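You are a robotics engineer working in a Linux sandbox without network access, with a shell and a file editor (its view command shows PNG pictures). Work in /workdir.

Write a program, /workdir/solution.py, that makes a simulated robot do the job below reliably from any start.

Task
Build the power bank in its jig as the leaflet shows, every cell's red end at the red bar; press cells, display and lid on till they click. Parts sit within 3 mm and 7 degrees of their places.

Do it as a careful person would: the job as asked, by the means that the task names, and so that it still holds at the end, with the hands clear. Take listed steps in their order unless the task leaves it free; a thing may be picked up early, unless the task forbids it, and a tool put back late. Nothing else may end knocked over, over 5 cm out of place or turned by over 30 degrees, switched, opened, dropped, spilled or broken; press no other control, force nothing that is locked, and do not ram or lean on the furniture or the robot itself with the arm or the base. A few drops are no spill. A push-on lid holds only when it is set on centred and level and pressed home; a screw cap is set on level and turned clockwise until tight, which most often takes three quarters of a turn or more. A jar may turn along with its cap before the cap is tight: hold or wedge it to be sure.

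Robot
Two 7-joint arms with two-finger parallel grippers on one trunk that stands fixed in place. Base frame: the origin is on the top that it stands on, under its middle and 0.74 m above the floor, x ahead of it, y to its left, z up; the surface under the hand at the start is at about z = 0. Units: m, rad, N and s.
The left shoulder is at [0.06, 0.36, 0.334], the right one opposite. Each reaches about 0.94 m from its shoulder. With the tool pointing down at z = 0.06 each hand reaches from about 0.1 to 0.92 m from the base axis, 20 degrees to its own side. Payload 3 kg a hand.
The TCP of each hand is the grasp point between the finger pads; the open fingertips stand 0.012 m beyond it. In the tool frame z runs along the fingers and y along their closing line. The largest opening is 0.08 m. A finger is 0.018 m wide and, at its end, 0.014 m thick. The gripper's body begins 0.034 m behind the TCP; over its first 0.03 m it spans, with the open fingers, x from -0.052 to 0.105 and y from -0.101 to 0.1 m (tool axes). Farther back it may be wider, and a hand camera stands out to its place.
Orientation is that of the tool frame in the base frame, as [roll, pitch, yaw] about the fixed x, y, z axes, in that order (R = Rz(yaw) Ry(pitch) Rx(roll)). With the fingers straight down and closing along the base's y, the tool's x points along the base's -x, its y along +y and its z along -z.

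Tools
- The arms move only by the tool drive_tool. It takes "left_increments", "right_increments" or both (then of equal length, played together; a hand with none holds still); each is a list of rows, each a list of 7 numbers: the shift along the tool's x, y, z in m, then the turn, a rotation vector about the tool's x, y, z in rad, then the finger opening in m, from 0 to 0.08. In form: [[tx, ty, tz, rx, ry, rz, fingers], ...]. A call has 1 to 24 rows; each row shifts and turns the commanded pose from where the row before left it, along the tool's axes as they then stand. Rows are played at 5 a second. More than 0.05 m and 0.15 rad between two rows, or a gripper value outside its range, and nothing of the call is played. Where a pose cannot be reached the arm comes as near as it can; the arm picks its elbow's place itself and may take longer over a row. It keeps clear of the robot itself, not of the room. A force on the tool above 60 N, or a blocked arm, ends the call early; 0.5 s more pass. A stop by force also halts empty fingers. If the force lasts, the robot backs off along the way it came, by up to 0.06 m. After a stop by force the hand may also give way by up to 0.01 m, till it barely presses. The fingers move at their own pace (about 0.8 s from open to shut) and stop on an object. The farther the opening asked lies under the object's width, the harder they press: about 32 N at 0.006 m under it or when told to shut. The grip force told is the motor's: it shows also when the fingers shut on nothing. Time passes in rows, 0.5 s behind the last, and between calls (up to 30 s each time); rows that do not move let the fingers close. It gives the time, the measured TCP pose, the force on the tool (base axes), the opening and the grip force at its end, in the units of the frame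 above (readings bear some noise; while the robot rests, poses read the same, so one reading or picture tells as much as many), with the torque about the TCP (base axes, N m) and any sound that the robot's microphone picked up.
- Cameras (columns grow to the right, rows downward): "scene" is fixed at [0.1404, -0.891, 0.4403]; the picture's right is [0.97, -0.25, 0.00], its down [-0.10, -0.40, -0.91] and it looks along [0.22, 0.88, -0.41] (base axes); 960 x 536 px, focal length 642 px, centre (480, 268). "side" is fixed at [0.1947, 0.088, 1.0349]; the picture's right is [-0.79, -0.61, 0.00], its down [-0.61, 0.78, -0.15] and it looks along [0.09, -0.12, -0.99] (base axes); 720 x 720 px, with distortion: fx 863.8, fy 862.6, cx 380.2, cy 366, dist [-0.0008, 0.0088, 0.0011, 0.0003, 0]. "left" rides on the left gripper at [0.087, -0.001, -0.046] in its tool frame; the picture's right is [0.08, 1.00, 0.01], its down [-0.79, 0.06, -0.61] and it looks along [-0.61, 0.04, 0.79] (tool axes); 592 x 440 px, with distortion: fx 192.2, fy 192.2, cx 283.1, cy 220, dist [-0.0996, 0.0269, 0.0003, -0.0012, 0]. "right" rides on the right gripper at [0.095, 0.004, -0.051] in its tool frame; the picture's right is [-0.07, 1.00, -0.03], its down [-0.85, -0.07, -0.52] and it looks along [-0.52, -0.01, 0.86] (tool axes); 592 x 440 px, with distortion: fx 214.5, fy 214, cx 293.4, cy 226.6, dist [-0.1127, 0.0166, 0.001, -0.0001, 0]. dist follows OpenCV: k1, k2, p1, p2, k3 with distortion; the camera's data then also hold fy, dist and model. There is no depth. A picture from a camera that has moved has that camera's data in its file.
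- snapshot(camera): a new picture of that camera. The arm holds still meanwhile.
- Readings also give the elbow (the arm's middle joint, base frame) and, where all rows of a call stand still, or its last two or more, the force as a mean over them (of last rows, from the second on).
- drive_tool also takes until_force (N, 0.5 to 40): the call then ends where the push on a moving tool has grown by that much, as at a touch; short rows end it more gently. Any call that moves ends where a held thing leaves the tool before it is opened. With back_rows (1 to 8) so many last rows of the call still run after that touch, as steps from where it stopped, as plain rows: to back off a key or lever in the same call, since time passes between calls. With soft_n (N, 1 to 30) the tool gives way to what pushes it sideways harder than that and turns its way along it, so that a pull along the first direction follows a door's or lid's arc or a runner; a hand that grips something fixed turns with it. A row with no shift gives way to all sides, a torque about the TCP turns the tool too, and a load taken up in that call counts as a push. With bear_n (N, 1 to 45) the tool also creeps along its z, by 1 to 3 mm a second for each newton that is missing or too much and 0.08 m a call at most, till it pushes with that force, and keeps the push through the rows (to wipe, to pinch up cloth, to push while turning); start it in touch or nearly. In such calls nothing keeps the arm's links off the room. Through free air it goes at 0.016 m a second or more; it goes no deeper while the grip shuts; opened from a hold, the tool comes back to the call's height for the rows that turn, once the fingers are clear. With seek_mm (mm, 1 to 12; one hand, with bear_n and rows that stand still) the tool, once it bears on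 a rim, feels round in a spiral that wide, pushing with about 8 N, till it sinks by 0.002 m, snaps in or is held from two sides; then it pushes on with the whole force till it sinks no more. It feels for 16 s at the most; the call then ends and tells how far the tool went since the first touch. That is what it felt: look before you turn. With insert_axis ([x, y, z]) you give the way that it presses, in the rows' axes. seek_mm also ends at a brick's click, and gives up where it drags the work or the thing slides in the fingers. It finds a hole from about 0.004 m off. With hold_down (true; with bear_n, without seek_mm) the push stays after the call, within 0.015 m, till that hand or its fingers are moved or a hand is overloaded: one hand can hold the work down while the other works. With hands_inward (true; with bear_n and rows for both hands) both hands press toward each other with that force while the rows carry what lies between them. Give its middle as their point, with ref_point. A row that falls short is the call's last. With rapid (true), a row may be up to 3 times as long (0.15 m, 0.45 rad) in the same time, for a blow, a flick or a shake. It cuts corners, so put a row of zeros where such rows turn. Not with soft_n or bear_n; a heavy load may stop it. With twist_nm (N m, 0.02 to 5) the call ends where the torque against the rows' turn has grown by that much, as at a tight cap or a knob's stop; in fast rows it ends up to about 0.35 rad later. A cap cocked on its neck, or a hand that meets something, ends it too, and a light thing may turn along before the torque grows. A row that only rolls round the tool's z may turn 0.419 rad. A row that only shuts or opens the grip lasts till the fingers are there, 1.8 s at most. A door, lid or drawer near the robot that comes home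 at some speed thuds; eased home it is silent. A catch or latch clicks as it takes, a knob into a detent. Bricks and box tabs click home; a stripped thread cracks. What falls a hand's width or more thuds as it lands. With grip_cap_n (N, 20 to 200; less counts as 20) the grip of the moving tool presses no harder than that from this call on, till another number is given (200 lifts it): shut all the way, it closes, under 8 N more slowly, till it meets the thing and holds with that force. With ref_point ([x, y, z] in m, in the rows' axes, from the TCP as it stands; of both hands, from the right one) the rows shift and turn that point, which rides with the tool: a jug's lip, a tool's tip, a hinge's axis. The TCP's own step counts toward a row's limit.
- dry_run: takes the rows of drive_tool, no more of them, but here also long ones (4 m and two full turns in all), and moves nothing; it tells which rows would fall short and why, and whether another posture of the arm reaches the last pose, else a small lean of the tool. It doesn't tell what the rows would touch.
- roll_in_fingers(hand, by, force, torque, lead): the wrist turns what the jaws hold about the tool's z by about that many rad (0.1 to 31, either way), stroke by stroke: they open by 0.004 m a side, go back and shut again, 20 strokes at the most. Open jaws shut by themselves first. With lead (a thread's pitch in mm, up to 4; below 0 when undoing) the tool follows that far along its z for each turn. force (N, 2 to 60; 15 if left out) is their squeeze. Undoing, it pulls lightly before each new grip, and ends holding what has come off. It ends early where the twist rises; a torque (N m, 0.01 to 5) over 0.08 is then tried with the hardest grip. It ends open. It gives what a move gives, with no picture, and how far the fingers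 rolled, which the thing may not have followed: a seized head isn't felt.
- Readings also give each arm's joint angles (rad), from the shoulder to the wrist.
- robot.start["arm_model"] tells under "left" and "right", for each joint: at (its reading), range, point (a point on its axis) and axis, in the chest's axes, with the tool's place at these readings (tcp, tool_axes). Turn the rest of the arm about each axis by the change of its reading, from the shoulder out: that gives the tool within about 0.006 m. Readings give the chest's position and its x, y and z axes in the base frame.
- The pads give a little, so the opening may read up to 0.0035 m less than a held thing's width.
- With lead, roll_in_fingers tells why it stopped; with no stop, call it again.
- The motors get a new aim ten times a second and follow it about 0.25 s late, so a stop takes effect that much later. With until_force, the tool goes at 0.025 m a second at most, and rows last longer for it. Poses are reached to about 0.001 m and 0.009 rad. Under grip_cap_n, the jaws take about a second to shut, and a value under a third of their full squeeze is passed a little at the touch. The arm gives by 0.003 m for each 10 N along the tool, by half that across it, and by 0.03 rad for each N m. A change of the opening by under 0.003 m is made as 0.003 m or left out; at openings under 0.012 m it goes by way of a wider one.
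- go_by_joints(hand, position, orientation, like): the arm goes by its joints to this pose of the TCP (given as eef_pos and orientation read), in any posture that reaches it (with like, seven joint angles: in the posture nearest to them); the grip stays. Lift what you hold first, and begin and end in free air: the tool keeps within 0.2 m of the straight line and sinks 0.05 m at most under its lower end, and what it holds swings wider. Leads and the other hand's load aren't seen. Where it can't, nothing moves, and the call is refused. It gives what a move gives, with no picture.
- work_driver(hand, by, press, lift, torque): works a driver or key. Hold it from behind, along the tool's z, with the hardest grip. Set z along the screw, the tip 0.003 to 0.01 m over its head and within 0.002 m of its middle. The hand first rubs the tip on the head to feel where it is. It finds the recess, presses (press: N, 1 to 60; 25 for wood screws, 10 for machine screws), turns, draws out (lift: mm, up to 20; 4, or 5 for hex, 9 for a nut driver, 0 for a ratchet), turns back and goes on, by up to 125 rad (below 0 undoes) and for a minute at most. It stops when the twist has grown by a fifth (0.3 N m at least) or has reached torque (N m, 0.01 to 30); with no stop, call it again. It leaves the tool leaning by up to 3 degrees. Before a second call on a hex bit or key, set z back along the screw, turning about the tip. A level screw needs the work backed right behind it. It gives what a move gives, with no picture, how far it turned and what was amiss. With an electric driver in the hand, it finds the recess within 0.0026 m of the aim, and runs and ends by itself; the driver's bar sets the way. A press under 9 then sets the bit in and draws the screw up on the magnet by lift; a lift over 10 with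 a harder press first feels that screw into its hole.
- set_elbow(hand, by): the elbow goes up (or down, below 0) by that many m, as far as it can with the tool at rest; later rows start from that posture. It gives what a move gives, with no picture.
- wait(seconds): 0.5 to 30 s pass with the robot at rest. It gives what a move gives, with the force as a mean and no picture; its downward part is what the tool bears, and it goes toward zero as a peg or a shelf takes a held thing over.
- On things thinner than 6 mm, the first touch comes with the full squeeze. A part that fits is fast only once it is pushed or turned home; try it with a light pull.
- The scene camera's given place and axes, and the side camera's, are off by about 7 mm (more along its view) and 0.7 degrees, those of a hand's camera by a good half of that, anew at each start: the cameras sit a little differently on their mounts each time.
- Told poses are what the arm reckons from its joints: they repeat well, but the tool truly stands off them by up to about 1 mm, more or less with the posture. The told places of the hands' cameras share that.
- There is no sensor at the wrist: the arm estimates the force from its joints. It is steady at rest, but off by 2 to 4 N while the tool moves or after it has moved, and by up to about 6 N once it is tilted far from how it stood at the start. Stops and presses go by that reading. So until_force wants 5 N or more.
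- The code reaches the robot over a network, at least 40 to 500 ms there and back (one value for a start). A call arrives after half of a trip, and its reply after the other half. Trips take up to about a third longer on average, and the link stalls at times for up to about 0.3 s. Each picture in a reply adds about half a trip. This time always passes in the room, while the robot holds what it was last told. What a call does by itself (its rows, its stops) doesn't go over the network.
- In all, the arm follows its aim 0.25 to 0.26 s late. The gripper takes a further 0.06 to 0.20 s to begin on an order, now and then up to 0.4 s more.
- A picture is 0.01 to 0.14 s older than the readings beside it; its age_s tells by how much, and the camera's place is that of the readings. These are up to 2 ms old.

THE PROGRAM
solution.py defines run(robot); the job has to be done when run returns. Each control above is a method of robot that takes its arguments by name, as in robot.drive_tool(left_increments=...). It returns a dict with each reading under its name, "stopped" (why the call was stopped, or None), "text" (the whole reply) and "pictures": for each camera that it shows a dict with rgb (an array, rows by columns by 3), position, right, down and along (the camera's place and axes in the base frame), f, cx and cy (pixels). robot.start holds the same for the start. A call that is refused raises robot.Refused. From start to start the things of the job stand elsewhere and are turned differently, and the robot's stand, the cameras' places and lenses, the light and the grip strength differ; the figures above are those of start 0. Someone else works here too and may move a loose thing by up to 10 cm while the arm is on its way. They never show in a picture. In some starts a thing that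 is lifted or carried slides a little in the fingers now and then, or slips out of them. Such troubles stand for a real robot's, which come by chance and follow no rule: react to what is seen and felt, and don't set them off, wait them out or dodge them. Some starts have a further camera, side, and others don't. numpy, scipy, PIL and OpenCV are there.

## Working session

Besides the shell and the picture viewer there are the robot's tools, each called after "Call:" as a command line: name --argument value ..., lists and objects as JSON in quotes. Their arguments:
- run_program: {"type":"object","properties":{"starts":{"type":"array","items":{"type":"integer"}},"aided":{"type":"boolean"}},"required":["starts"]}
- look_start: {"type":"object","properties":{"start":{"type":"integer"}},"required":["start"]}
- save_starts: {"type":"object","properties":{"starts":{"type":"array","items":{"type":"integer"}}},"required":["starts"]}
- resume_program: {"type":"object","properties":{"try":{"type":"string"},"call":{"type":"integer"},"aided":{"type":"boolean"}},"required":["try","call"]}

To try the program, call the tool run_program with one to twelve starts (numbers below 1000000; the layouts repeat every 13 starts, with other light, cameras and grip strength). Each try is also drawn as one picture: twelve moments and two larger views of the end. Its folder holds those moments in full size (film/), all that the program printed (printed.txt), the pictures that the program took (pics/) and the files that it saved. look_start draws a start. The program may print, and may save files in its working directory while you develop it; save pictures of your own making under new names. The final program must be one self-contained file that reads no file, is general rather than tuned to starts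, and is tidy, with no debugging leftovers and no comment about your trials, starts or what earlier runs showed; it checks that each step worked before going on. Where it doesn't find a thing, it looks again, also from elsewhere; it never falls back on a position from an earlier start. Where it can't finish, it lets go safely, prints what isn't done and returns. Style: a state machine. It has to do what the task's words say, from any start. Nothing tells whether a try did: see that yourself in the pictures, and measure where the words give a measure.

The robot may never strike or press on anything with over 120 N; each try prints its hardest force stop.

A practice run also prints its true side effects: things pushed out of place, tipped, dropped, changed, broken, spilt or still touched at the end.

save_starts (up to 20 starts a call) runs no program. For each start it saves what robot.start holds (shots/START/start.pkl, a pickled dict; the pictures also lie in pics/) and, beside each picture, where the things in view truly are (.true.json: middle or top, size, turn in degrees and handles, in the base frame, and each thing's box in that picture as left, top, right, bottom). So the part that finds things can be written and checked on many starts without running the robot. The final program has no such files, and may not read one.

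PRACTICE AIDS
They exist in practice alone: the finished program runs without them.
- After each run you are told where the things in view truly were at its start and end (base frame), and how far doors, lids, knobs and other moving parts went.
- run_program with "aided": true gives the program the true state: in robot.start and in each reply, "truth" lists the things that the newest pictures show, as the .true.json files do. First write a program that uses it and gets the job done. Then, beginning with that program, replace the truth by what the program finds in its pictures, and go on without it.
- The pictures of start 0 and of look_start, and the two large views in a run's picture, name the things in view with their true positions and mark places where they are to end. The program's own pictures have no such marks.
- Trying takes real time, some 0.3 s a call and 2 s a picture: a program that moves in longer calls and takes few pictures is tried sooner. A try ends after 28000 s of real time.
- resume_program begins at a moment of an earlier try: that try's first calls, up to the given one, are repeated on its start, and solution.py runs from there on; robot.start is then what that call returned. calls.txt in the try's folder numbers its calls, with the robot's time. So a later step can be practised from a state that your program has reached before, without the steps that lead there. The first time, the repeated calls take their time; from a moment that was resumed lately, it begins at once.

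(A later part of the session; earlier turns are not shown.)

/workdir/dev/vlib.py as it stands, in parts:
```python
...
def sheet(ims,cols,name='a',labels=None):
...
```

```bash
cd /workdir; for n in 9 22 35 48 61 74 87 100 113 126 139; do for r in runs/*_start$n; do [ -f $r/log.txt ] && { echo $r; awk '/== step 1 /{exit} {print}' $r/log.txt | grep "approach left\|approach right\|grasp gap\|!!" | cut -c1-150; }; done; done; grep -n "shell" src/b_shapes.py src/f_bench.py | cut -c1-220
```

```text
runs/017_start22
  approach left grip 25 at -13 cost 2.2 drop 0.0 [159.   1.  16.] [-0.04  0.2  -2.94] [ 0.02 -0.2   0.08]
  grasp gap-width -0.81 hold [ -2.84 -12.7  -17.91 -11.39  -0.   -90.  ]
runs/018_start35
  approach left grip 25 at -13 cost 2.3 drop 0.0 [159.   1.  16.] [-0.04  0.2  -2.94] [ 0.02 -0.2   0.08]
  grasp gap-width -1.34 hold [ -2.95 -12.71 -18.08 -11.49   0.   -90.  ]
  !! insert [171] the left arm was stopped: stopped in row 3 (left hand): the held thing left the tool; the commanded pose is now the measured one
runs/019_start48
  approach left grip 25 at -13 cost 2.3 drop 0.0 [159.   1.  16.] [-0.04  0.2  -2.94] [ 0.02 -0.2   0.08]
  grasp gap-width -1.43 hold [ -3.41 -12.7  -18.3  -11.34  -0.   -90.  ]
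runs/020_start61
  approach left grip 25 at -13 cost 2.3 drop 0.0 [159.   1.  16.] [-0.04  0.2  -2.93] [ 0.02 -0.2   0.08]
  grasp gap-width -1.12 hold [ -3.46 -12.7  -17.89 -11.39   0.   -90.  ]
runs/022_start74
  approach left grip 25 at -13 cost 2.3 drop 0.0 [159.   1.  15.] [-0.04  0.2  -2.94] [ 0.02 -0.2   0.08]
  grasp gap-width -1.13 hold [ -2.64 -12.71 -18.36 -11.38   0.   -90.  ]
  !! bring [139] the left arm was stopped: stopped in row 10 (left hand): the held thing left the tool; the commanded pose is now the measured one
  !! check [151] the left arm is cramped
  !! make_room [194] the shell lies where no hand gets at it
  approach left grip 25 at -13 cost 0.5 drop 0.0 [294.  22.  27.] [ 0.01 -0.1  -3.07] [-0.    0.   -3.07]
  grasp gap-width -1.13 hold [  0.33  12.71 -18.7   -0.21   0.    90.  ]
runs/023_start87
  approach left grip 25 at -13 cost 2.3 drop 0.0 [159.   1.  15.] [-0.04  0.2  -2.94] [ 0.02 -0.2   0.08]
  grasp gap-width -1.11 hold [ -2.5  -12.7  -18.29 -11.07   0.   -90.  ]
runs/029_start100
  approach left grip 25 at -13 cost 2.3 drop 0.0 [159.   1.  16.] [-0.04  0.2  -2.94] [ 0.02 -0.2   0.08]
  grasp gap-width -1.02 hold [ -2.92 -12.7  -18.66 -11.59   0.   -90.  ]
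runs/031_start113
  !! approach [142] the shell isn't where it was
  approach right grip 18 at 0 cost 3.6 drop 6.0 [143. 200.  16.] [-0.  -0.   1.8] [ 0.  -0.   1.8]
  grasp gap-width -1.48 hold [-0.23  0.   -8.79  0.03  0.   90.  ]
  !! make_room [208] the shell lies where no hand gets at it
  !! make_room [234] the shell lies where no hand gets at it
  !! make_room [260] the shell lies where no hand gets at it
  !! make_room [286] the shell lies where no hand gets at it
runs/032_start126
  approach left grip 25 at -13 cost 2.3 drop 0.0 [159.   2.  16.] [-0.04  0.2  -2.94] [ 0.02 -0.2   0.08]
  grasp gap-width -1.13 hold [ -3.27 -12.7  -17.78 -11.81  -0.   -90.  ]
  !! bring [155] the left arm was stopped: stopped in row 8 (left hand): the held thing left the tool; the commanded pose is now the measured one
  approach right grip 25 at -13 cost 0.5 drop 0.0 [272.  19.  31.] [-0.    0.11  2.79] [-0.    0.    3.22]
  grasp gap-width -1.13 hold [ -0.49  12.7  -18.96   0.56  -0.    90.  ]
runs/035_start139
runs/037_start139
  approach left grip 25 at -13 cost 2.3 drop 0.0 [159.   1.  16.] [-0.04  0.2  -2.94] [ 0.02 -0.2   0.08]
  grasp gap-width -1.21 hold [ -3.54 -12.69 -18.34 -11.57  -0.   -90.  ]
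  !! insert [191] the shell doesn't go in
  !! recover [209] the left arm was stopped: stopped in row 3 (left hand): the held thing left the tool; the commanded pose is now the measured one
  approach left grip 25 at -13 cost 0.8 drop 0.0 [359. 213.  37.] [ 0.04 -0.01 -0.3 ] [ 0.   -0.    0.08]
  grasp gap-width -1.21 hold [ -0.1  -12.69 -18.36  -0.09  -0.   -90.  ]
src/b_shapes.py:208:def shell_shape():
src/b_shapes.py:388:          "neighbours": neighbours_shape(), "jig": jig_shape(), "shell": shell_shape(),
src/f_bench.py:5:KIT = {"lid": 1, "shell": 1, "board": 1, "strap": 1, "cell": 6, "red bar": 1, "black bar": 1, "port plate": 1,
src/f_bench.py:198:    "shell": [Grip((bay_x(bay), y, 6.5), X, PITCH + 2 * RIB[0], 1.8, POOR * bool(y) + abs(bay - 3))
src/f_bench.py:242:STEPS = [Step("shell", "jig", (0, 0, 0), 7, 2.5),
src/f_bench.py:243:         Step("red bar", "shell", (BAYS_X, 34.1, SHELL[4]), 11, 5.5),
src/f_bench.py:244:         Step("black bar", "shell", (BAYS_X, -34.1, SHELL[4]), 11, 5.5),
src/f_bench.py:245:         Step("board", "shell", (66.5, 0, LEDGE[4]), 6, 2.3),
src/f_bench.py:246:         Step("port plate", "shell", (90.2, 0, SHELL[4]), 11, 5.5),
src/f_bench.py:247:         *[Step("cell", "shell", (bay_x(bay), 0, SHELL[4] + CELL[0]), 17, 4.5) for bay in range(6)],
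src/f_bench.py:248:         Step("strap", "shell", (BAYS_X, 0, SHELL[4] + 2 * CELL[0]), 3, 1.5),
src/f_bench.py:252:         Step("lid", "shell", (0, 0, SHELL[2]), 15, 2.8)]
```

```bash
cd /workdir; cat src/e_arm.py; sed -n 170,393p src/f_bench.py
```

```text
# ------------------------------------------------------------------------------------------ the arms

DOWN = pose(turn=np.pi * Y)     # fingers down, camera toward the robot
TIP = 12.0                      # from the TCP to the fingertips
WIDEST = 80.0
WRIST_MIDDLE, WRIST_RANGE = 0.785, 2.86
WRIST_BACK, WRIST_ASIDE = 207.0, 88.0
ROOMY = 218.0                   # from the shoulder to the wrist
PLAIN_POSTURE = np.array([0.3, -0.7, 0, 2.7, 0, 1.14, 0])
TOUCH = 6.0                     # N


def tool_pose(at, yaw=0.0, pitch=0.0):
    return pose(at, yaw * Z) @ DOWN @ pose(turn=pitch * Y)


def backed(tool, by):
    return tool @ pose(-by * Z)


class Setback(Exception):
    """Something didn't go as planned; the step is taken up again from a fresh look."""


class Arm:
    def __init__(self, robot, name):
        start = robot.start
        chest = pose(1000 * np.array(start["chest position"]))
        chest[:3, :3] = np.array(start["chest axes"]).T
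        self.robot, self.name, self.rig = robot, name, Rig(start["arm_model"][name], chest)
        self.clicked = False
        self.read(start)
        self.aim, self.opening = self.told, min(self.gap, WIDEST)
        self.shoulder = self.rig.chain(self.joints)[1][1]
        self.side = np.sign(self.shoulder[1])
        self.looks = 0
        self.view(start["pictures"][name])

    def read(self, reply):
        def reading(key):
            return np.array(reply[f"{self.name}_{key}"], float)

        self.told = pose(1000 * reading("eef_pos"), Rotation.from_euler("xyz", reading("orientation")).as_rotvec())
        self.joints, self.force, self.gap = reading("joint angles"), reading("wrist_force"), 1000 * reading("finger_gap")
        self.text = reply.get("text", "")
        self.stopped = reply.get("stopped") or ("out of reach" if "out of reach" in self.text else None)
        self.clicked |= any(sound in str(reply.get("heard")) for sound in ("snap", "click"))

    @property
    def pose(self):
        return self.rig.true_pose(self.told, self.joints)

    def grips(self, width):
        return max(0.3, width - 4) < self.gap < width + 1

    @property
    def twisted(self):
        elbow_axis = self.rig.chain(self.joints)[0][3]
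        return np.abs(self.joints[[0, 2, 4]]).max() > 1.6 or abs(elbow_axis[2]) > 0.45

    def tool_at(self, joints):
        return self.rig.chain(joints)[2] @ inverse(self.rig.chain(self.joints)[2]) @ self.told

    def back_to_plain(self, step):
        """Postures, at most a step apart, that lead from this one to the plain one."""
        return np.linspace(self.joints, PLAIN_POSTURE, int(np.abs(self.joints - PLAIN_POSTURE).max() / step) + 3)

    def take_postures(self, postures):
        """Goes through the postures. Tells whether the robot took them all."""
        for joints in postures:
            tool = self.tool_at(joints)
            try:
                self.read(self.robot.go_by_joints(hand=self.name, position=(tool[:3, 3] / 1000).tolist(), like=joints.tolist(),
                                                  orientation=Rotation.from_matrix(tool[:3, :3]).as_euler("xyz").tolist()))
            except self.robot.Refused:
                return False
            self.aim = self.told
            if self.stopped:
                raise Setback(f"the {self.name} arm was stopped: {self.stopped}")
        return True

    def view(self, picture):
        """The camera's place is told more finely than the tool's, so the offset between the two is averaged."""
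        view = View(picture, self.rig, self.joints, self.gap)
        self.looks += 1
        self.rig.camera = nudged(self.rig.camera, difference(inverse(self.told) @ view.told, self.rig.camera) / self.looks)
        return view

    def look(self):
        return self.view(self.robot.snapshot(camera=self.name)["pictures"][self.name])

    def eye_at(self, place, yaw, pitch, distance=0):
        """The tool pose from which the camera faces a place at this distance."""
        camera = tool_pose((0, 0, 0), yaw, pitch) @ self.rig.camera
        return tool_pose(place - carry(camera, distance * Z), yaw, pitch)

    def sees(self, tool, place):
        """Whether the camera has a place well inside its picture and above the fingers."""
        right, down, along = carry(inverse(tool @ self.rig.camera), place)
        return abs(right) < along and -0.8 * along < down < 0.25 * along

    def easy_yaw(self, at):
        """The yaw at which the wrist is in the middle of its range."""
        return heading(at - self.shoulder) - self.side * WRIST_MIDDLE

    def coordinates(self, tool):
        """A tool pose as place, lean and the yaw to which the wrist has to be wound."""
        lean = turn_between(-Z, tool[:3, 2])
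        easy = self.easy_yaw(tool[:3, 3])
        return np.r_[tool[:3, 3], lean, easy + wrapped(heading(-(pose(turn=-lean) @ tool)[:3, 0]) - easy)]

    def span(self, tool):
        """How far the wrist is from the shoulder with the elbow at the top."""
        x, y, z = (backed(tool, WRIST_BACK)[:3, 3] - self.shoulder) @ tool[:3, :3]
        return np.hypot(np.hypot(x, y) - WRIST_ASIDE, z)

    def cramp(self, tools):
        """How much too near the wrist comes to the shoulder at these poses, so that the elbow has to swing aside."""
        return max(0, *(ROOMY - self.span(tool) for tool in tools))

    def cramped(self, tool):
        """Whether that is so at a pose or on the way out of it."""
        return self.cramp([tool, backed(tool, max(0, 70 - tool[2, 3]))]) > 0

    def strain(self, tool):
        """How awkward a pose is for the arm; over 1 it is out of the question."""
        wound = abs(self.coordinates(tool)[6] - self.easy_yaw(tool[:3, 3])) / (WRIST_RANGE - 0.25)
        return max(wound, abs(self.span(tool) - 445) / 260, (50 - self.side * tool[1, 3]) / 320) ** 3

    def between(self, start, stops, stride, turn=0.14):
        """Poses that lead from start through the stops, at most stride and turn apart."""
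        poses = []
        for a, b in itertools.pairwise(map(self.coordinates, [start, *stops])):
            way = b - a
            count = max(np.linalg.norm(way[:3]) / stride, (np.linalg.norm(way[3:6]) + abs(way[6])) / turn)
            for at in np.linspace(a, b, int(np.ceil(count - 1e-6)) + 1)[1:]:
                poses.append(pose(at[:3], at[3:6]) @ tool_pose((0, 0, 0), at[6]))
        return poses

    def rows(self, poses):
        """The rows that lead through the poses, rounded as the robot rounds them, and where they end."""
        rows, aim = [], self.aim
        for target in poses:
            row = np.r_[difference(inverse(aim) @ target, np.eye(4)), self.opening]
            rows.append((row / (1000, 1000, 1000, 1, 1, 1, 1000)).round(4).tolist())
            aim = aim @ pose(1000 * np.array(rows[-1][:3]), rows[-1][3:6])
        return {f"{self.name}_increments": rows}, aim

    def reaches(self, *stops):
        poses = self.between(self.aim, stops, 900, 2.0) or [self.aim]
        return not any("fall short" in key for key in self.robot.dry_run(**self.rows(poses[:24])[0]))

    def feel(self, *stops, stride=45, opening=None, rest=0, **options):
        """Drives through the stops and rests for so many rows. Returns why it was stopped, if it was."""
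        if opening is not None:
            self.opening = float(np.clip(opening, 0, WIDEST))
        poses = self.between(self.aim, stops, stride)
        poses += [stops[-1] if stops else self.aim] * max(rest, not poses)
        for first in range(0, len(poses), 24):
            rows, self.aim = self.rows(poses[first:first + 24])
            self.read(self.robot.drive_tool(**rows, **options))
            if "on the row's line" in self.text:
                way = unit(poses[-1][:3, 3] - poses[0][:3, 3])
                self.aim = pose(way * dot(way, difference(self.pose, self.aim)[:3])) @ self.aim
            elif self.stopped or "bear_n" in options:
                self.aim = self.pose
            if self.stopped:
                break
        return self.stopped

    def drive(self, *stops, **options):
        if self.feel(*stops, **options):
            raise Setback(f"the {self.name} arm was stopped: {self.stopped}")

    def home_in(self, target, points, tolerance, tries=4):
        """Comes down on a pose till these points of the tool are within tolerance of their places, seen from above.

        The arm leaves out tiny steps, so each try starts with a hop.
        """
        for attempt in range(tries):
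            self.drive(nudged(target, np.array([0, 0, 5, 0, 0, 0.025])), raised(target, 2.5), target, rest=1)
            off = np.linalg.norm((carry(self.pose, points) - carry(target, points))[:, :2], axis=1).max()
            self.aim = nudged(self.aim, difference(self.pose, target) * (1 if off > 0.8 else 0.5))
            if off < tolerance:
                return
        if off > 2:
            raise Setback(f"the {self.name} arm doesn't get to its place")
    def free_places(self, part, suits=bool):
        """Poses, well apart, in which a part can be laid on the bare top and then suits, the handiest first."""
        bare = self.plan.maps[TOP] > 0.5
        laid = part if part.fallen else part.at(pose(turn=heading(part.pose[:3, 0]) * Z))
        laid = part.at(pose(-np.r_[laid.middle[:2], laid.corners()[:, 2].min()]) @ laid.pose)
        half = np.maximum(part.shape.size / 2 + 8, 28)
        footprint = laid.place(part.shape.middle + skin([(-half, half)], 9)) * (1, 1, 0)
        spots, given = self.plan.bare_spots(10), [part.middle]
        cramped = sum(np.maximum(310 - np.linalg.norm(spots - foot.pose[:3, 3], axis=1), 0) for foot in self.fixtures[1:3])
        remote = np.linalg.norm((spots - (330, np.clip(part.middle[1], -250, 250), 0)) * (2, 1, 0), axis=1)
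        for spot in spots[np.argsort(remote + 5 * cramped)]:
            for turn in (0, 0.7, -0.7, 1.4, -1.4) if np.linalg.norm(given - spot, axis=1).min() > 60 else ():
                shift = pose((*spot[:2], self.level), turn * Z)
                at, under = shift @ laid.pose, carry(shift, footprint)
                if bare[self.plan.index(under[:, :2])].all() and self.clearance(under + 9 * Z, part) > 8 and suits(part.at(at)):
                    given.append(spot)
                    yield at
                    break


# --------------------------------------------------------------------------------- grips and seats

# Where the fingertips end, the line they close along, the part's width there, the room left on each side,
# how much the grip is frowned on, how far the hand may be rolled, and the side of the part that it comes from.
Grip = namedtuple("Grip", "at across width room cost roll side", defaults=[0, 1, Z])
POOR = 5    # the cost of a grip that is a last resort
BAR_GRIPS = [Grip((x, 0, BAR[2] - 4.8), Y, 2 * BAR[1], 6, abs(x) / 40) for x in (0, 20, -20, 36, -36, 54, -54)]
GRIPS = {
    "shell": [Grip((bay_x(bay), y, 6.5), X, PITCH + 2 * RIB[0], 1.8, POOR * bool(y) + abs(bay - 3))
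              for bay, y in ((3, 0), *itertools.product((3, 4, 1), (18, -18)))]
             + [Grip((LEDGE[0] - 3.5, 0, 5.2), X, 9, 1.8, POOR + 2)],
    "red bar": BAR_GRIPS,
    "black bar": BAR_GRIPS,
    "board": [Grip((13, np.mean(SOCKET[2:4]), 5.0), Y, SOCKET[3] - SOCKET[2] + 2 * SOCKET[4], 3)],
    "port plate": [Grip((0, 0, PLATE[2] - 4.8), X, 2 * PLATE[0], 6, roll=0.12),
                   Grip((0, 0, PLATE[2] - 6), Y, 2 * PLATE[1], 4, 3, roll=0)],
    "cell": [Grip((0, 0, z), Y, 2 * CELL[1], 4, z / 6) for z in (1.5, 4)]
            + [Grip((0, y, -3), X, 2 * CELL[0], 3, 1.2 + abs(y) / 40) for y in (0, 14, -14, 26, -26)],
    "strap": [Grip((x, 0, z), Y, 2 * STRAP[1], 3, abs(x) / 40 + z + 0.8) for x in (0, 20, -20) for z in (-0.8, 0.9)],
    "button": [Grip((0, 0, BUTTON[1] - depth), Y, 2 * BUTTON[0], room, 5.8 - depth) for depth, room in ((5.8, 3), (4.2, 3), (2.6, 2))],
    "reflector": [Grip((0, 0, REFLECTOR[1] - depth), Y, 2 * REFLECTOR[0], room, 8 - 2 * depth) for depth, room in ((4, 3), (2.3, 2))],
    "display": [Grip((0, 0, DISPLAY[2] - 3), Y, 2 * DISPLAY[1], 3), Grip((0, 0, DISPLAY[2] - 4), X, 2 * DISPLAY[0], 3, 0.5),
                Grip((0, 0, DISPLAY[2] - 2), Y, 2 * DISPLAY[1], 2, 4)],
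    "lid": [Grip((0, 0, HANDLE[3] - depth), Y, 2 * HANDLE[2], room, 4 - depth) for depth, room in ((4, 6), (0, 4))],
}
# Grips on parts that have fallen over. They leave the top free for the other hand.
RESCUE_BAR = [Grip((x, 0.35 * way, BAR[2] / 2), Z, BAR[2], 3, abs(abs(x) - 45) / 10, 0, way * Y)
              for way in (1, -1) for x in (45, -45, 58, -58, 30, -30)]
RESCUE_GRIPS = {
    "red bar": RESCUE_BAR,
    "black bar": RESCUE_BAR,
    "port plate": [Grip((0.35 * way, 0, z), Y, 2 * PLATE[1], 3, (4 - z) / 7, 0, way * X) for way in (1, -1) for z in (4, -2)],
    "button": [Grip((-2.5, 0, -2.5), Y, 2 * BUTTON[0], 3, side=X), Grip((0, 0, 5), Y, 2 * BUTTON[0], 3, side=-Z)],
    "reflector": [Grip((-3, 0, -4.5), Y, 2 * REFLECTOR[0], 3, side=X), Grip((0, 0, 4), Y, 2 * REFLECTOR[0], 3, side=-Z)],
    "display": [Grip((way * (DISPLAY[0] - 6), 0, -4.5), Y, 2 * DISPLAY[1], 3, side=way * X) for way in (1, -1)]
               + [Grip((0, way * (DISPLAY[1] - 7), -4.5), X, 2 * DISPLAY[0], 3, side=way * Y) for way in (1, -1)]
               + [Grip((0, 0, 4), Y, 2 * DISPLAY[1], 3, side=-Z), Grip((0, 0, 4), X, 2 * DISPLAY[0], 3, side=-Z)],
}
# Turns about the tool's x and y, and how far off the middle the part lies till the fingers close and sweep it there.
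LEANS = [(0, 0, 0), (0, 0.2, 0), (0, 0.35, 0), (0, 0.5, 0), (0.12, 0, 0), (0, 0.62, 0), (0, 0.75, 0), (0.2, 0, 0),
         (0.28, 0, 0), (0.35, 0, 0), (0.42, 0, 0)]
SKEW_LEANS = LEANS + [(roll, way * pitch, 0) for roll, pitch in ((0.2, 0.35), (0.2, 0.75), (0.42, 0.2)) for way in (1, -1)]
ROUGH_LEANS = SKEW_LEANS + [(0, pitch, sweep) for pitch in (0, 0.5, 0.75, 0.85, 0.92) for sweep in (14, -14, 28, -28)]
SQUARE_LEANS = [lean for lean in LEANS if lean[0] == 0]

# Turns that leave a part as it was.
SPINS = [pose(turn=turn * Z) for turn in turns(360, 10)]
SAME = {"cell": [pose(turn=turn * Y) for turn in (0, 0.3, -0.3, 0.6, -0.6, 0.9, -0.9)], "button": SPINS,
        "reflector": SPINS, "strap": SPINS[::18], "display": SPINS[::18]}

# A part, the part it sits in and where, how far above its seat it can first touch, and how far above it may end.
Step = namedtuple("Step", "kind base at entry slack")
STEPS = [Step("shell", "jig", (0, 0, 0), 7, 2.5),
         Step("red bar", "shell", (BAYS_X, 34.1, SHELL[4]), 11, 5.5),
         Step("black bar", "shell", (BAYS_X, -34.1, SHELL[4]), 11, 5.5),
         Step("board", "shell", (66.5, 0, LEDGE[4]), 6, 2.3),
         Step("port plate", "shell", (90.2, 0, SHELL[4]), 11, 5.5),
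         *[Step("cell", "shell", (bay_x(bay), 0, SHELL[4] + CELL[0]), 17, 4.5) for bay in range(6)],
         Step("strap", "shell", (BAYS_X, 0, SHELL[4] + 2 * CELL[0]), 3, 1.5),
         Step("display", "board", (*DISPLAY_AT, BOARD[2]), 3, 1.5),
         Step("reflector", "board", (*LAMP_AT, BOARD[2]), 3, 1.7),
         Step("button", "board", (*SWITCH_AT, SWITCH[1]), 6, 2.2),
         Step("lid", "shell", (0, 0, SHELL[2]), 15, 2.8)]
# Where the parts that click home are pressed, and with what gap between the fingers.
PRESSES = {"cell": [((0, 0, CELL[0]), 22)], "display": [((0, 0, DISPLAY[2]), 0)],
           "lid": [((0, 0, HANDLE[4]), 0), ((-68, 0, LID[2]), 40), ((68, 0, LID[2]), 52)]}
CELL_REST = 6.0     # how far above its seat a cell lies till it is pressed
LET_GO = 2.0        # how far each finger opens to leave a part

# A way to move a part: the tool's poses at both ends, the part's pose in the tool's axes,
# and how far above its seat the fingers have to let go.
Move = namedtuple("Move", "cost arm grip pick place hold drop")


def topples(part):
    """Whether a part may fall over when it is set down as it stands."""
    return part.kind in ("red bar", "black bar", "port plate") and not part.fallen


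def tool_in(grip, scale, flip, roll, pitch, sweep):
    """The tool's pose in the axes of the gripped part. The more it leans, the nearer to their corner the pads grip."""
    pivot = pose(scale * np.array(grip.at) + 3 * grip.side)
    pivot[:3, :3] = np.c_[np.cross(grip.side, flip * grip.across), flip * grip.across, -grip.side]
    return pivot @ pose(turn=(roll, pitch, 0)) @ pose((6 * pitch, sweep, 3 - TIP))


def pinches(part):
    """Grips from straight above on a fallen part, however it lies. Those that end above its widest place are poor."""
    up, shape, grips = part.pose[2, :3], part.shape, []
    for along in np.eye(3)[np.abs(up) < 0.7]:
        across, section = unit(np.cross(up, along)), shape.size * (1 - along)
        width, height = np.abs(across) @ section, np.abs(up) @ section
        widest = height / 2 if part.kind in ROUND and along[2] else (np.abs(up) * section)[np.abs(across).argmax()]
        shifts = (0, 0.25, -0.25, 0.45, -0.45) if along @ shape.size > 18 else {0, 0.3 * np.sign(round(3 * up @ along))}
        depths = {min(depth, height - 1.5) for depth in (2.5, widest + 1.5, height / 2 + 1.5, height) if depth >= 2.5 or depth == height}
        for shift, depth in itertools.product(shifts, depths):
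            at = shape.middle + shift * along * shape.size + (height / 2 - depth) * up
            grips.append(Grip(at, across, width, 3, abs(shift) + 1 - depth / height + POOR * (depth < widest), 0.12, up))
    return [grip for grip in grips if part.scale * grip.width < WIDEST - 8]


def bite(part, grip):
    """How far the part reaches in between the fingers."""
    return part.scale * ((np.where(CORNERS, part.shape.high, part.shape.low) - grip.at) @ grip.side).max()


def opening_for(grip, scale):
    return min(scale * grip.width + 2 * grip.room, WIDEST)


def moves(bench, arms, part, seat, leans=LEANS, grips=None, hands=()):
    """Ways to take a part, to a seat if one is given, with the hand clear of everything else; roomy, upright ones first."""
    def at_pick(tool, grip):
        points = hand_points(opening_for(grip, part.scale))
        room = min(bench.clearance(carry(backed(tool, back), points), part, hands) for back in (0, 12))
        room = room if room < 0.8 or part.distances(carry(tool, points)).min() > 0.3 else 0
        return (np.inf if room < 0.8 else 0.3 * max(0, 1 - room / 4)), 0

    def at_seat(tool, grip):
        points = carry(tool, hand_points(part.scale * grip.width + LET_GO))
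        drop, most = (CELL_REST, 11) if part.kind == "cell" else (0, 2)
        while drop < most and (room := bench.clearance(points + drop * Z, part)) < 0.1:
            drop += max(0.1 - room, 0.2, drop / 12)
        return (np.inf if drop >= most else 0.1 * drop), drop

    def options(at, tool, grip, judge):
        found = {arm: [] for arm in arms}
        for same in SAME.get(part.kind, SPINS[:1]):
            placed = at @ same @ tool
            strains = {arm: arm.strain(placed) for arm in arms}
            cost, drop = judge(placed, grip) if min(strains.values()) < 1 else (np.inf, 0)
            for arm in arms:
                if strains[arm] < 1 and cost < np.inf:
                    found[arm].append((cost + strains[arm] + 2 * angle_between(placed[:3, 2], -Z), placed, drop))
        return {arm: sorted(entries, key=lambda entry: entry[0]) for arm, entries in found.items()}

    def good(move):
        return move.grip.cost < POOR and not move.arm.cramped(move.pick)

    grips, known, poor = grips or (pinches(part) if part.fallen else GRIPS[part.kind]), {}, []
    for rank, (roll, pitch, sweep) in enumerate(leans):
        found = []
        usable = [grip._replace(room=grip.room + abs(sweep)) for grip in grips if roll <= grip.roll]
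        for grip, flip, sign in itertools.product(usable, (1, -1), (1, -1) if roll or pitch else (1,)):
            picks = options(part.pose, tool_in(grip, part.scale, flip, sign * roll, sign * pitch, sweep), grip, at_pick)
            if any(picks.values()):
                square = tool_in(grip, part.scale, flip, 0, sign * pitch, 0)
                places = picks if seat is None else known.get(square.tobytes()) or options(seat, square, grip, at_seat)
                known[square.tobytes()] = places
                for arm in arms:
                    cost = rank + grip.cost + max(0, -arm.side * part.middle[1]) / 150
                    found += [Move(cost + first + second, arm, grip, pick, place, inverse(square), drop)
                              for first, pick, _ in picks[arm][:6] for second, place, drop in places[arm][:1]]
        found.sort(key=lambda move: move.cost)
        poor += [move for move in found if not good(move)][:10]
        yield from [move for move in found if good(move)][:10]
    yield from sorted(poor, key=lambda move: move.cost)


def meeting_pose(bench, giver, grip):
    """Where a fallen part is held out: with the gripped side toward its own arm and the top toward the other."""
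    outward, up = unit(grip.side - Z), X if grip.side[2] else unit(grip.side + Z)
    at = pose((380, 0, bench.level + (200 if grip.side[2] else 130)))
    at[:3, :3] = np.c_[giver.side * Y, Z, giver.side * X] @ np.array([outward, up, np.cross(outward, up)])
    return at


def takeovers(bench, taker, part, seat, offer, margin=5):
    """Ways to take a part on to its seat from the hand that holds it out."""
    giver = hand_at(offer.place, part.scale * offer.grip.width, margin)
    return moves(bench, [taker], part, seat, SQUARE_LEANS, GRIPS[part.kind], [giver])


def rescues(bench, arms, part, seat):
    """Ways to pick up a fallen part and to hold it out so that the other hand can take it, the best first."""
    found = []
    for arm, grip in itertools.product(arms, RESCUE_GRIPS[part.kind]):
        if part.pose[2, :3] @ grip.side > 0.3:
            found += itertools.islice(moves(bench, [arm], part, meeting_pose(bench, arm, grip), ROUGH_LEANS, [grip]), 6)
    rated = []
    for offer in sorted(found, key=lambda move: move.cost)[:14]:
        onward = takeovers(bench, arms[offer.arm is arms[0]], part.at(offer.place @ offer.hold), seat, offer, 7.5)
        rated += [offer._replace(cost=offer.cost + move.cost) for move in itertools.islice(onward, 1)]
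    yield from sorted(rated, key=lambda move: move.cost)


def drags(bench, arms, part):
    """Ways to set the shut fingertips down on a part and to draw it to where it can be gripped."""
    def clear(points, shift, start, least):
        return all(bench.clearance(points + share * shift, part) > least for share in np.linspace(start, 1, 12))

    def frees(shift):
        there, points = part.at(pose(0.8 * shift) @ part.pose), part.place(skin(part.shape.solids, 3))
        return clear(points + Z, shift, 0.1, -0.3) and any(moves(bench, arms, there, None, LEANS[:4]))

    up = part.pose[2, :3]
    above = part.shape.middle + (np.abs(up) @ part.shape.size / 2 + 5) * up
    touches = [Grip(above + off * np.cross(up, across), across, 0, 0, abs(off) / 6, side=up)
               for across in circle(1)[:1 if part.kind in ROUND and part.upright else 6] @ part.pose[:2, :3] for off in (0, 6, -6)]
    shifts = list(itertools.islice(filter(frees, (np.r_[way, 0] for far in (22, 36, 50, 75) for way in circle(far))), 6))
    for move in moves(bench, arms, part, None, SKEW_LEANS, touches) if shifts else ():
        hand = carry(move.pick, hand_points(0))
        for shift in [shift for shift in shifts if clear(hand + (1 - part.distances(hand).min()) * Z, shift, 0, 0.8)][:1]:
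            yield move._replace(place=pose(shift) @ move.pick)
```

```bash
cd /workdir; sed -n 165,262p src/b_shapes.py; grep -n "def hand_points" -B22 -A22 src/*.py | cut -c1-200
```

```text
    s.post(76, 300, 8)
    return s.done()


def neighbours_shape():
    """The wall and the work places next door. The origin is where the row of leaflets meets the bench's right end."""
    s = Shape(0)
    s.solid((-1500, 180, 0), (900, 900, 1200))
    for x, y, height in ((35, -900, 100), (0, -160, 180), (0, -115, 300), (120, -900, 300)):
        s.solid((x, y, 0), (900, 400, height))
    s.solid((-1500, -340, 0), (-WORK_PLACE - 20, 0, 30))
    s.solid((-1500, -25, 0), (-WORK_PLACE - 80, 400, 300))
    return s.done()


def jig_shape():
    """The origin is the middle of the plate's top."""
    s = Shape(4.0)
    x, y, height = JIG_PLATE
    s.solid((-x, -y, -height), (x, y, 0))
    for sx, sy in itertools.product((1, -1), repeat=2):
        s.disc(np.array([sx * JIG_SCREW[0], sy * JIG_SCREW[1], 0.3]), JIG_SCREW[2], WHITE)
        top, flip = JIG_STOP_HEIGHT, np.array([sx, sy, 1])
        x0, x1, y0, y1 = JIG_END_STOP
        s.solid(flip * (x0, y0, 0), flip * (x1, y1, top))
        s.line(flip * (x1, y0, top), flip * (x1, y1, top), Z, sx * X, BLACK, rim=True)
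        s.line(flip * (x1, y0, 0), flip * (x1, y1, 0), sx * X, -Z, BLACK, rim=True)
        s.line(flip * (x0, y0, 0), flip * (x0, JIG_SIDE_STOP[2], 0), -sx * X, -Z, BLACK, rim=True)
        x0, x1, y0, y1 = JIG_SIDE_STOP
        s.solid(flip * (x0, y0, 0), flip * (x1, y1, top))
        s.line(flip * (x0, y1, top), flip * (x1, y1, top), Z, sy * Y, BLACK, rim=True)
        s.line(flip * (x0, y1, 0), flip * (x1, y1, 0), sy * Y, -Z, BLACK, rim=True)
        s.line(flip * (x0, y0, 0), flip * (x1, y0, 0), -sy * Y, -Z, BLACK, rim=True)
    for side in (1, -1):
        s.line((-x, side * y, 0), (x, side * y, 0), Z, side * Y, RED, rim=True)
        s.mark(side * JIG_MARK * X, side * JIG_MARK * X, Z, YELLOW, has=side)
    return s.done()


def bay_x(index):
    return BAYS_X + (index - 2.5) * PITCH


def shell_shape():
    s = Shape(3.0)
    x, y, height, wall, floor = SHELL
    s.solid((-x, -y, 0), (x, y, floor))
    s.solid((-x, -y, 0), (wall - x, y, height))
    s.line((-x, -y, height), (-x, y, height), Z, -X, WHITE)
    for side in (1, -1):
        s.solid((-x, side * (y - wall), 0), (x, side * y, height))
        s.solid((x - 7, side * 25, 0), (x, side * y, height + 1))
        s.line((-x, side * y, height), (x, side * y, height), Z, side * Y, WHITE)
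        s.line((x, side * 25, height), (x, side * y, height), Z, X, WHITE)
    for rib in range(7):
        s.solid((bay_x(rib - 0.5) - RIB[0], -RIB[1], 0), (bay_x(rib - 0.5) + RIB[0], RIB[1], RIB[2]))
    for rib in (1, 5):
        s.solid((bay_x(rib - 0.5) - 1.5, -1.5, 0), (bay_x(rib - 0.5) + 1.5, 1.5, 22.7))
    for ledge in LEDGE[:2]:
        s.solid((ledge - LEDGE[2], -LEDGE[3], 0), (ledge + LEDGE[2], LEDGE[3], LEDGE[4]))
    at, long, short = SHELL_SIGN
    for bay in map(bay_x, range(6)):
        s.patch((bay - long, -at - short, floor), (bay + long, -at + short, floor), BLACK)
        for arm, across in ((X, Y), (-X, Y), (Y, X), (-Y, X)):
            middle = np.array([bay, at, floor])
            s.line(middle + long * arm, middle + long * arm, Z, arm, RED)
            for out in (across, -across):
                s.line(middle + 0.65 * long * arm + short * out, middle + 0.65 * long * arm + short * out, Z, out, RED)
    return s.done()


def bar_shape(colour, back):
    """The contacts are on the face opposite to back."""
    s = Shape(3.0)
    x, y, height = BAR
    s.solid((-x, -y, 0), (x, y, height))
    s.patch((-x, back * y, 0), (x, back * y, height), colour, back * Y, rim=True)
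    s.line((-x, back * y, height), (x, back * y, height), Z, back * Y, colour, rim=True)
    s.line((-x, -back * y, height), (x, -back * y, height), Z, -back * Y, colour, rim=True)
    for side in (1, -1):
        s.mark((-40, side * y, height / 2), (40, side * y, height / 2), side * Y, colour, has=side * back)
    s.spacing = 0.8
    for end in (1, -1):
        s.line((end * x, -0.6 * y, height), (end * x, 0.6 * y, height), Z, end * X, colour, rim=True)
        s.patch((end * x, -y, 0), (end * x, y, height), colour, end * X, rim=True)
    return s.done()


def board_shape():
    s = Shape(2.0)
    x, y, top = BOARD
    s.box((-x, -y, 0), (x, y, top), BLUE)
    for at in SOCKET[2:4]:
        s.solid((SOCKET[0], at - SOCKET[4], top), (SOCKET[1], at + SOCKET[4], SOCKET[5]))
        s.patch((SOCKET[0], at - SOCKET[4], SOCKET[5]), (SOCKET[1], at + SOCKET[4], SOCKET[5]), WHITE, rim=True)
    for at in BOARD_HOLE[1:3]:
        s.disc(np.array([BOARD_HOLE[0], at, top]), BOARD_HOLE[3], BLUE, rim=True, hole=True)
    s.disc(np.r_[LAMP_AT, DIODE[1]], DIODE[0], YELLOW)
src/f_bench.py-6-       "display": 1, "reflector": 1, "button": 1}
src/f_bench.py-7-AMPLE = 9.5     # clearance beyond which more doesn't matter
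src/f_bench.py-8-STRIKES = 4     # after so many doubts a thing that seems to lie at some place is no longer believed in
src/f_bench.py-9-
src/f_bench.py-10-
src/f_bench.py-11-def skin(boxes, spacing):
src/f_bench.py-12-    """Points on the faces of boxes."""
src/f_bench.py-13-    points = []
src/f_bench.py-14-    for low, high in boxes:
src/f_bench.py-15-        lines = [np.linspace(a, b, int(np.ceil((b - a) / spacing)) + 1) for a, b in zip(low, high)]
src/f_bench.py-16-        grid = np.stack(np.meshgrid(*lines), -1).reshape(-1, 3)
src/f_bench.py-17-        points.append(grid[((grid == low) | (grid == high)).any(1)])
src/f_bench.py-18-    return np.concatenate(points)
src/f_bench.py-19-
src/f_bench.py-20-
src/f_bench.py-21-FINGER_SKIN = np.r_[skin(finger_boxes(2)[:2], 2.7), skin(finger_boxes(2)[2:], 5)]
src/f_bench.py-22-HAND_BOXES = np.array([((-26, -103, -65), (26, 103, -33)), ((-34, -105, -140), (34, 105, -65)),
src/f_bench.py-23-                       ((-52, -28, -80), (0, 28, -34)), ((0, -12, -95), (80, 12, -50)), ((66, -23, -75), (114, 23, -31)),
src/f_bench.py-24-                       ((-48, -48, -170), (48, 48, -105)), ((-65, -65, -300), (65, 65, -170))])
src/f_bench.py-25-HAND_SKIN = skin(HAND_BOXES, 14)
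src/f_bench.py-26-
src/f_bench.py-27-
src/f_bench.py:28:def hand_points(gap):
src/f_bench.py-29-    return np.r_[FINGER_SKIN + np.outer(np.sign(FINGER_SKIN[:, 1]), Y) * (gap / 2 - 1), HAND_SKIN]
src/f_bench.py-30-
src/f_bench.py-31-
src/f_bench.py-32-def hand_at(tool, gap, margin=5):
src/f_bench.py-33-    """A hand as a thing for the other one to keep off."""
src/f_bench.py-34-    s = Shape(0)
src/f_bench.py-35-    for low, high in np.r_[finger_boxes(gap), HAND_BOXES + margin * np.array([[-1], [1]])]:
src/f_bench.py-36-        s.solid(low, high)
src/f_bench.py-37-    return Thing("hand", tool, 1, s.done())
src/f_bench.py-38-
src/f_bench.py-39-
src/f_bench.py-40-class Bench:
src/f_bench.py-41-    """What is known of the bench: fixtures to keep off, the jig, loose parts and those that are built in."""
src/f_bench.py-42-
src/f_bench.py-43-    def __init__(self, arms):
src/f_bench.py-44-        self.level, self.scale, self.jig = -4.0, 1.0, None
src/f_bench.py-45-        self.fixtures = [Thing("trunk", np.eye(4), 1)] + [Thing("foot", pose(arm.shoulder * (1, 1, 0)), 1) for arm in arms]
src/f_bench.py-46-        self.loose, self.built = [], []
src/f_bench.py-47-        self.plan = None    # the last plan of the whole bench
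src/f_bench.py-48-        self.doubted = []   # things that a close look or the fingers didn't bear out, once for each doubt
src/f_bench.py-49-        self.earlier = []   # pictures of the jig after the last step: what they show there is no lost part
src/f_bench.py-50-
```

```bash
cd /workdir; ls runs/037_start139/pics | sed -n 55,80p; cat dev/vlib.py | head -60
```

```text
081_left.json
081_left.png
084_left.json
084_left.png
086_left.json
086_left.png
089_left.json
089_left.png
091_left.json
091_left.png
094_left.json
094_left.png
096_left.json
096_left.png
1000_right.json
1000_right.png
100_left.json
100_left.png
1010_right.json
1010_right.png
1013_right.json
1013_right.png
1018_right.json
1018_right.png
1021_right.json
1021_right.png
import numpy as np, cv2, pickle
from scipy.spatial.transform import Rotation as Rot
np.set_printoptions(precision=4, suppress=True, linewidth=200)
def load(run): return pickle.load(open(f'/workdir/runs/{run}/shots.pkl','rb'))
def sheet(ims,cols,name='a',labels=None):
    h=max(i.shape[0] for i in ims); w=max(i.shape[1] for i in ims)
    rows=(len(ims)+cols-1)//cols
    out=np.zeros((rows*h,cols*w,3),np.uint8)
    for k,i in enumerate(ims):
        if i.ndim==2: i=np.dstack([i]*3)
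        i=np.ascontiguousarray(np.clip(i,0,255).astype(np.uint8))
        if labels is not None: cv2.putText(i,str(labels[k]),(3,14),0,0.5,(255,255,0),1)
        out[k//cols*h:k//cols*h+i.shape[0],k%cols*w:k%cols*w+i.shape[1]]=i
    cv2.imwrite(f'/workdir/v/{name}.png',out[...,::-1])
def up(i,k): return cv2.resize(np.ascontiguousarray(i),None,fx=k,fy=k,interpolation=cv2.INTER_CUBIC)
```

```bash
cd /workdir; sed -n 1,40p src/b_shapes.py; grep -n "def finger_boxes" -A10 src/*.py; grep -n "def trunk_shape" -A14 src/b_shapes.py; ls runs/037_start139/pics | grep "^1[4-9][0-9]_.*png"; cd dev; python -c "
from vlib import *
import glob
fs=sorted(glob.glob('/workdir/runs/037_start139/pics/1[4-9][0-9]_left.png'))[1:]
sheet([cv2.imread(f)[...,::-1] for f in fs][:6],3,labels=[f[-12:] for f in fs])
"
```

```text
# ------------------------------------------------------------------------------- the parts' shapes
# Sizes of the kit at scale 1. The true scale is measured along with the cameras.

WORK_PLACE = 915.0                          # its width along the bench; not scaled
LEAFLET = (212.0, 306.0, np.radians(60))    # half width, length up the sheet, slope; not scaled
JIG_PLATE = (113.5, 54.4, 8.0)              # half length, half width, height
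JIG_SCREW = (107.75, 48.8, 3.25)            # x, y, radius
JIG_END_STOP = (94.2, 100.2, 18.5, 44.4)    # x from, to, y from, to
JIG_SIDE_STOP = (74.5, 94.2, 38.5, 44.4)
JIG_STOP_HEIGHT = 6.6
JIG_MARK = -103.8                           # x of the yellow triangle
SHELL = (93.4, 37.8, 12.0, 1.8, 2.0)        # half length, half width, height, wall, floor
SHELL_SIGN = (23.85, 4.0, 1.0)              # y, half length and half width of the + and - strokes
LEDGE = (48.7, 83.5, 1.0, 21.8, 8.8)        # both x, half width, half length, height
PITCH = 22.1                                # from cell to cell
BAYS_X = -24.05                             # the middle of the six bays
RIB = (1.5, 32.3, 13.0)                     # half width, half length, height
BAR = (66.9, 1.15, 17.0)
CONTACTS = (66.0, 4.1, 14.3)                # half length, z from, to
PAD = (4.0, 5.6, 12.8)                      # half width, z from, to
BOARD = (19.8, 25.8, 1.6)
SOCKET = (5.4, 19.3, -17.0, -1.1, 6.5, 8.2) # x from, to, both y, half width, top
LAMP_AT = (10.4, 16.4)
DISPLAY_AT = (-11.05, 7.9)
SWITCH_AT = (-11.05, -16.0)
SWITCH = (4.0, 4.6, 10.0)                   # half width, top, top of the stem
BOARD_HOLE = (1.3, 3.95, -21.5, 1.95)       # x, both y, radius
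DIODE = (2.6, 1.8)                          # radius, top
RING = (8.6, 7.7, 4.6)                      # outer and inner radius, top
FRAME = (8.5, 14.5, 1.0, 4.1)               # half width, half length, wall, top
PLATE = (1.15, 29.1, 20.1)
PORT = (7.2, 7.7, 15.7)                     # half width, z from, to
CELL = (9.1, 32.4, 22.5, 30.9)              # radius, half length, both edges of the red band
STRAP = (55.4, 8.85, 2.4)
STRAP_HOLE = (44.2, 2.03)
BUTTON = (5.4, 13.4, 0.5)                   # radius, height, bevel
REFLECTOR = (7.4, 10.0, 6.6)                # radius, height, radius of its bright top
DISPLAY = (6.92, 12.87, 10.0, 5.68, 11.5)   # half width, half length, height, the same of the screen
src/c_vision.py:12:def finger_boxes(gap):
src/c_vision.py-13-    """Boxes that fill the two fingers, in tool axes."""
src/c_vision.py-14-    pieces = ((9, 0, 15.2, -6.5, 12), (9, 6, 20, -14, -6.5), (9, 11, 26, -24, -14), (11, 11, 26.5, -36, -24))
src/c_vision.py-15-    return np.array([np.sort([(-x, side * (gap / 2 + near), top), (x, side * (gap / 2 + far), end)], axis=0)
src/c_vision.py-16-                     for x, near, far, top, end in pieces for side in (1, -1)])
src/c_vision.py-17-
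src/c_vision.py-18-
src/c_vision.py-19-PALM_BOX = np.array([[(-30.0, -104, -110), (30, 104, -32)]])
src/c_vision.py-20-
src/c_vision.py-21-
src/c_vision.py-22-def crossed(points, eye, boxes):
152:def trunk_shape():
153-    """The post between the arms, in base axes."""
154-    s = Shape(0)
155-    s.post(58, 12)
156-    s.post(53, 80)
157-    s.solid((-110, -30, 80), (102, 30, 128))
158-    s.solid((-200, -25, 128), (45, 25, 300))
159-    return s.done()
160-
161-
162-def foot_shape():
163-    s = Shape(0)
164-    s.post(82, 60, 8)
165-    s.post(76, 300, 8)
166-    return s.done()
140_right.png
164_left.png
167_left.png
172_left.png
177_left.png
183_left.png
193_left.png
```

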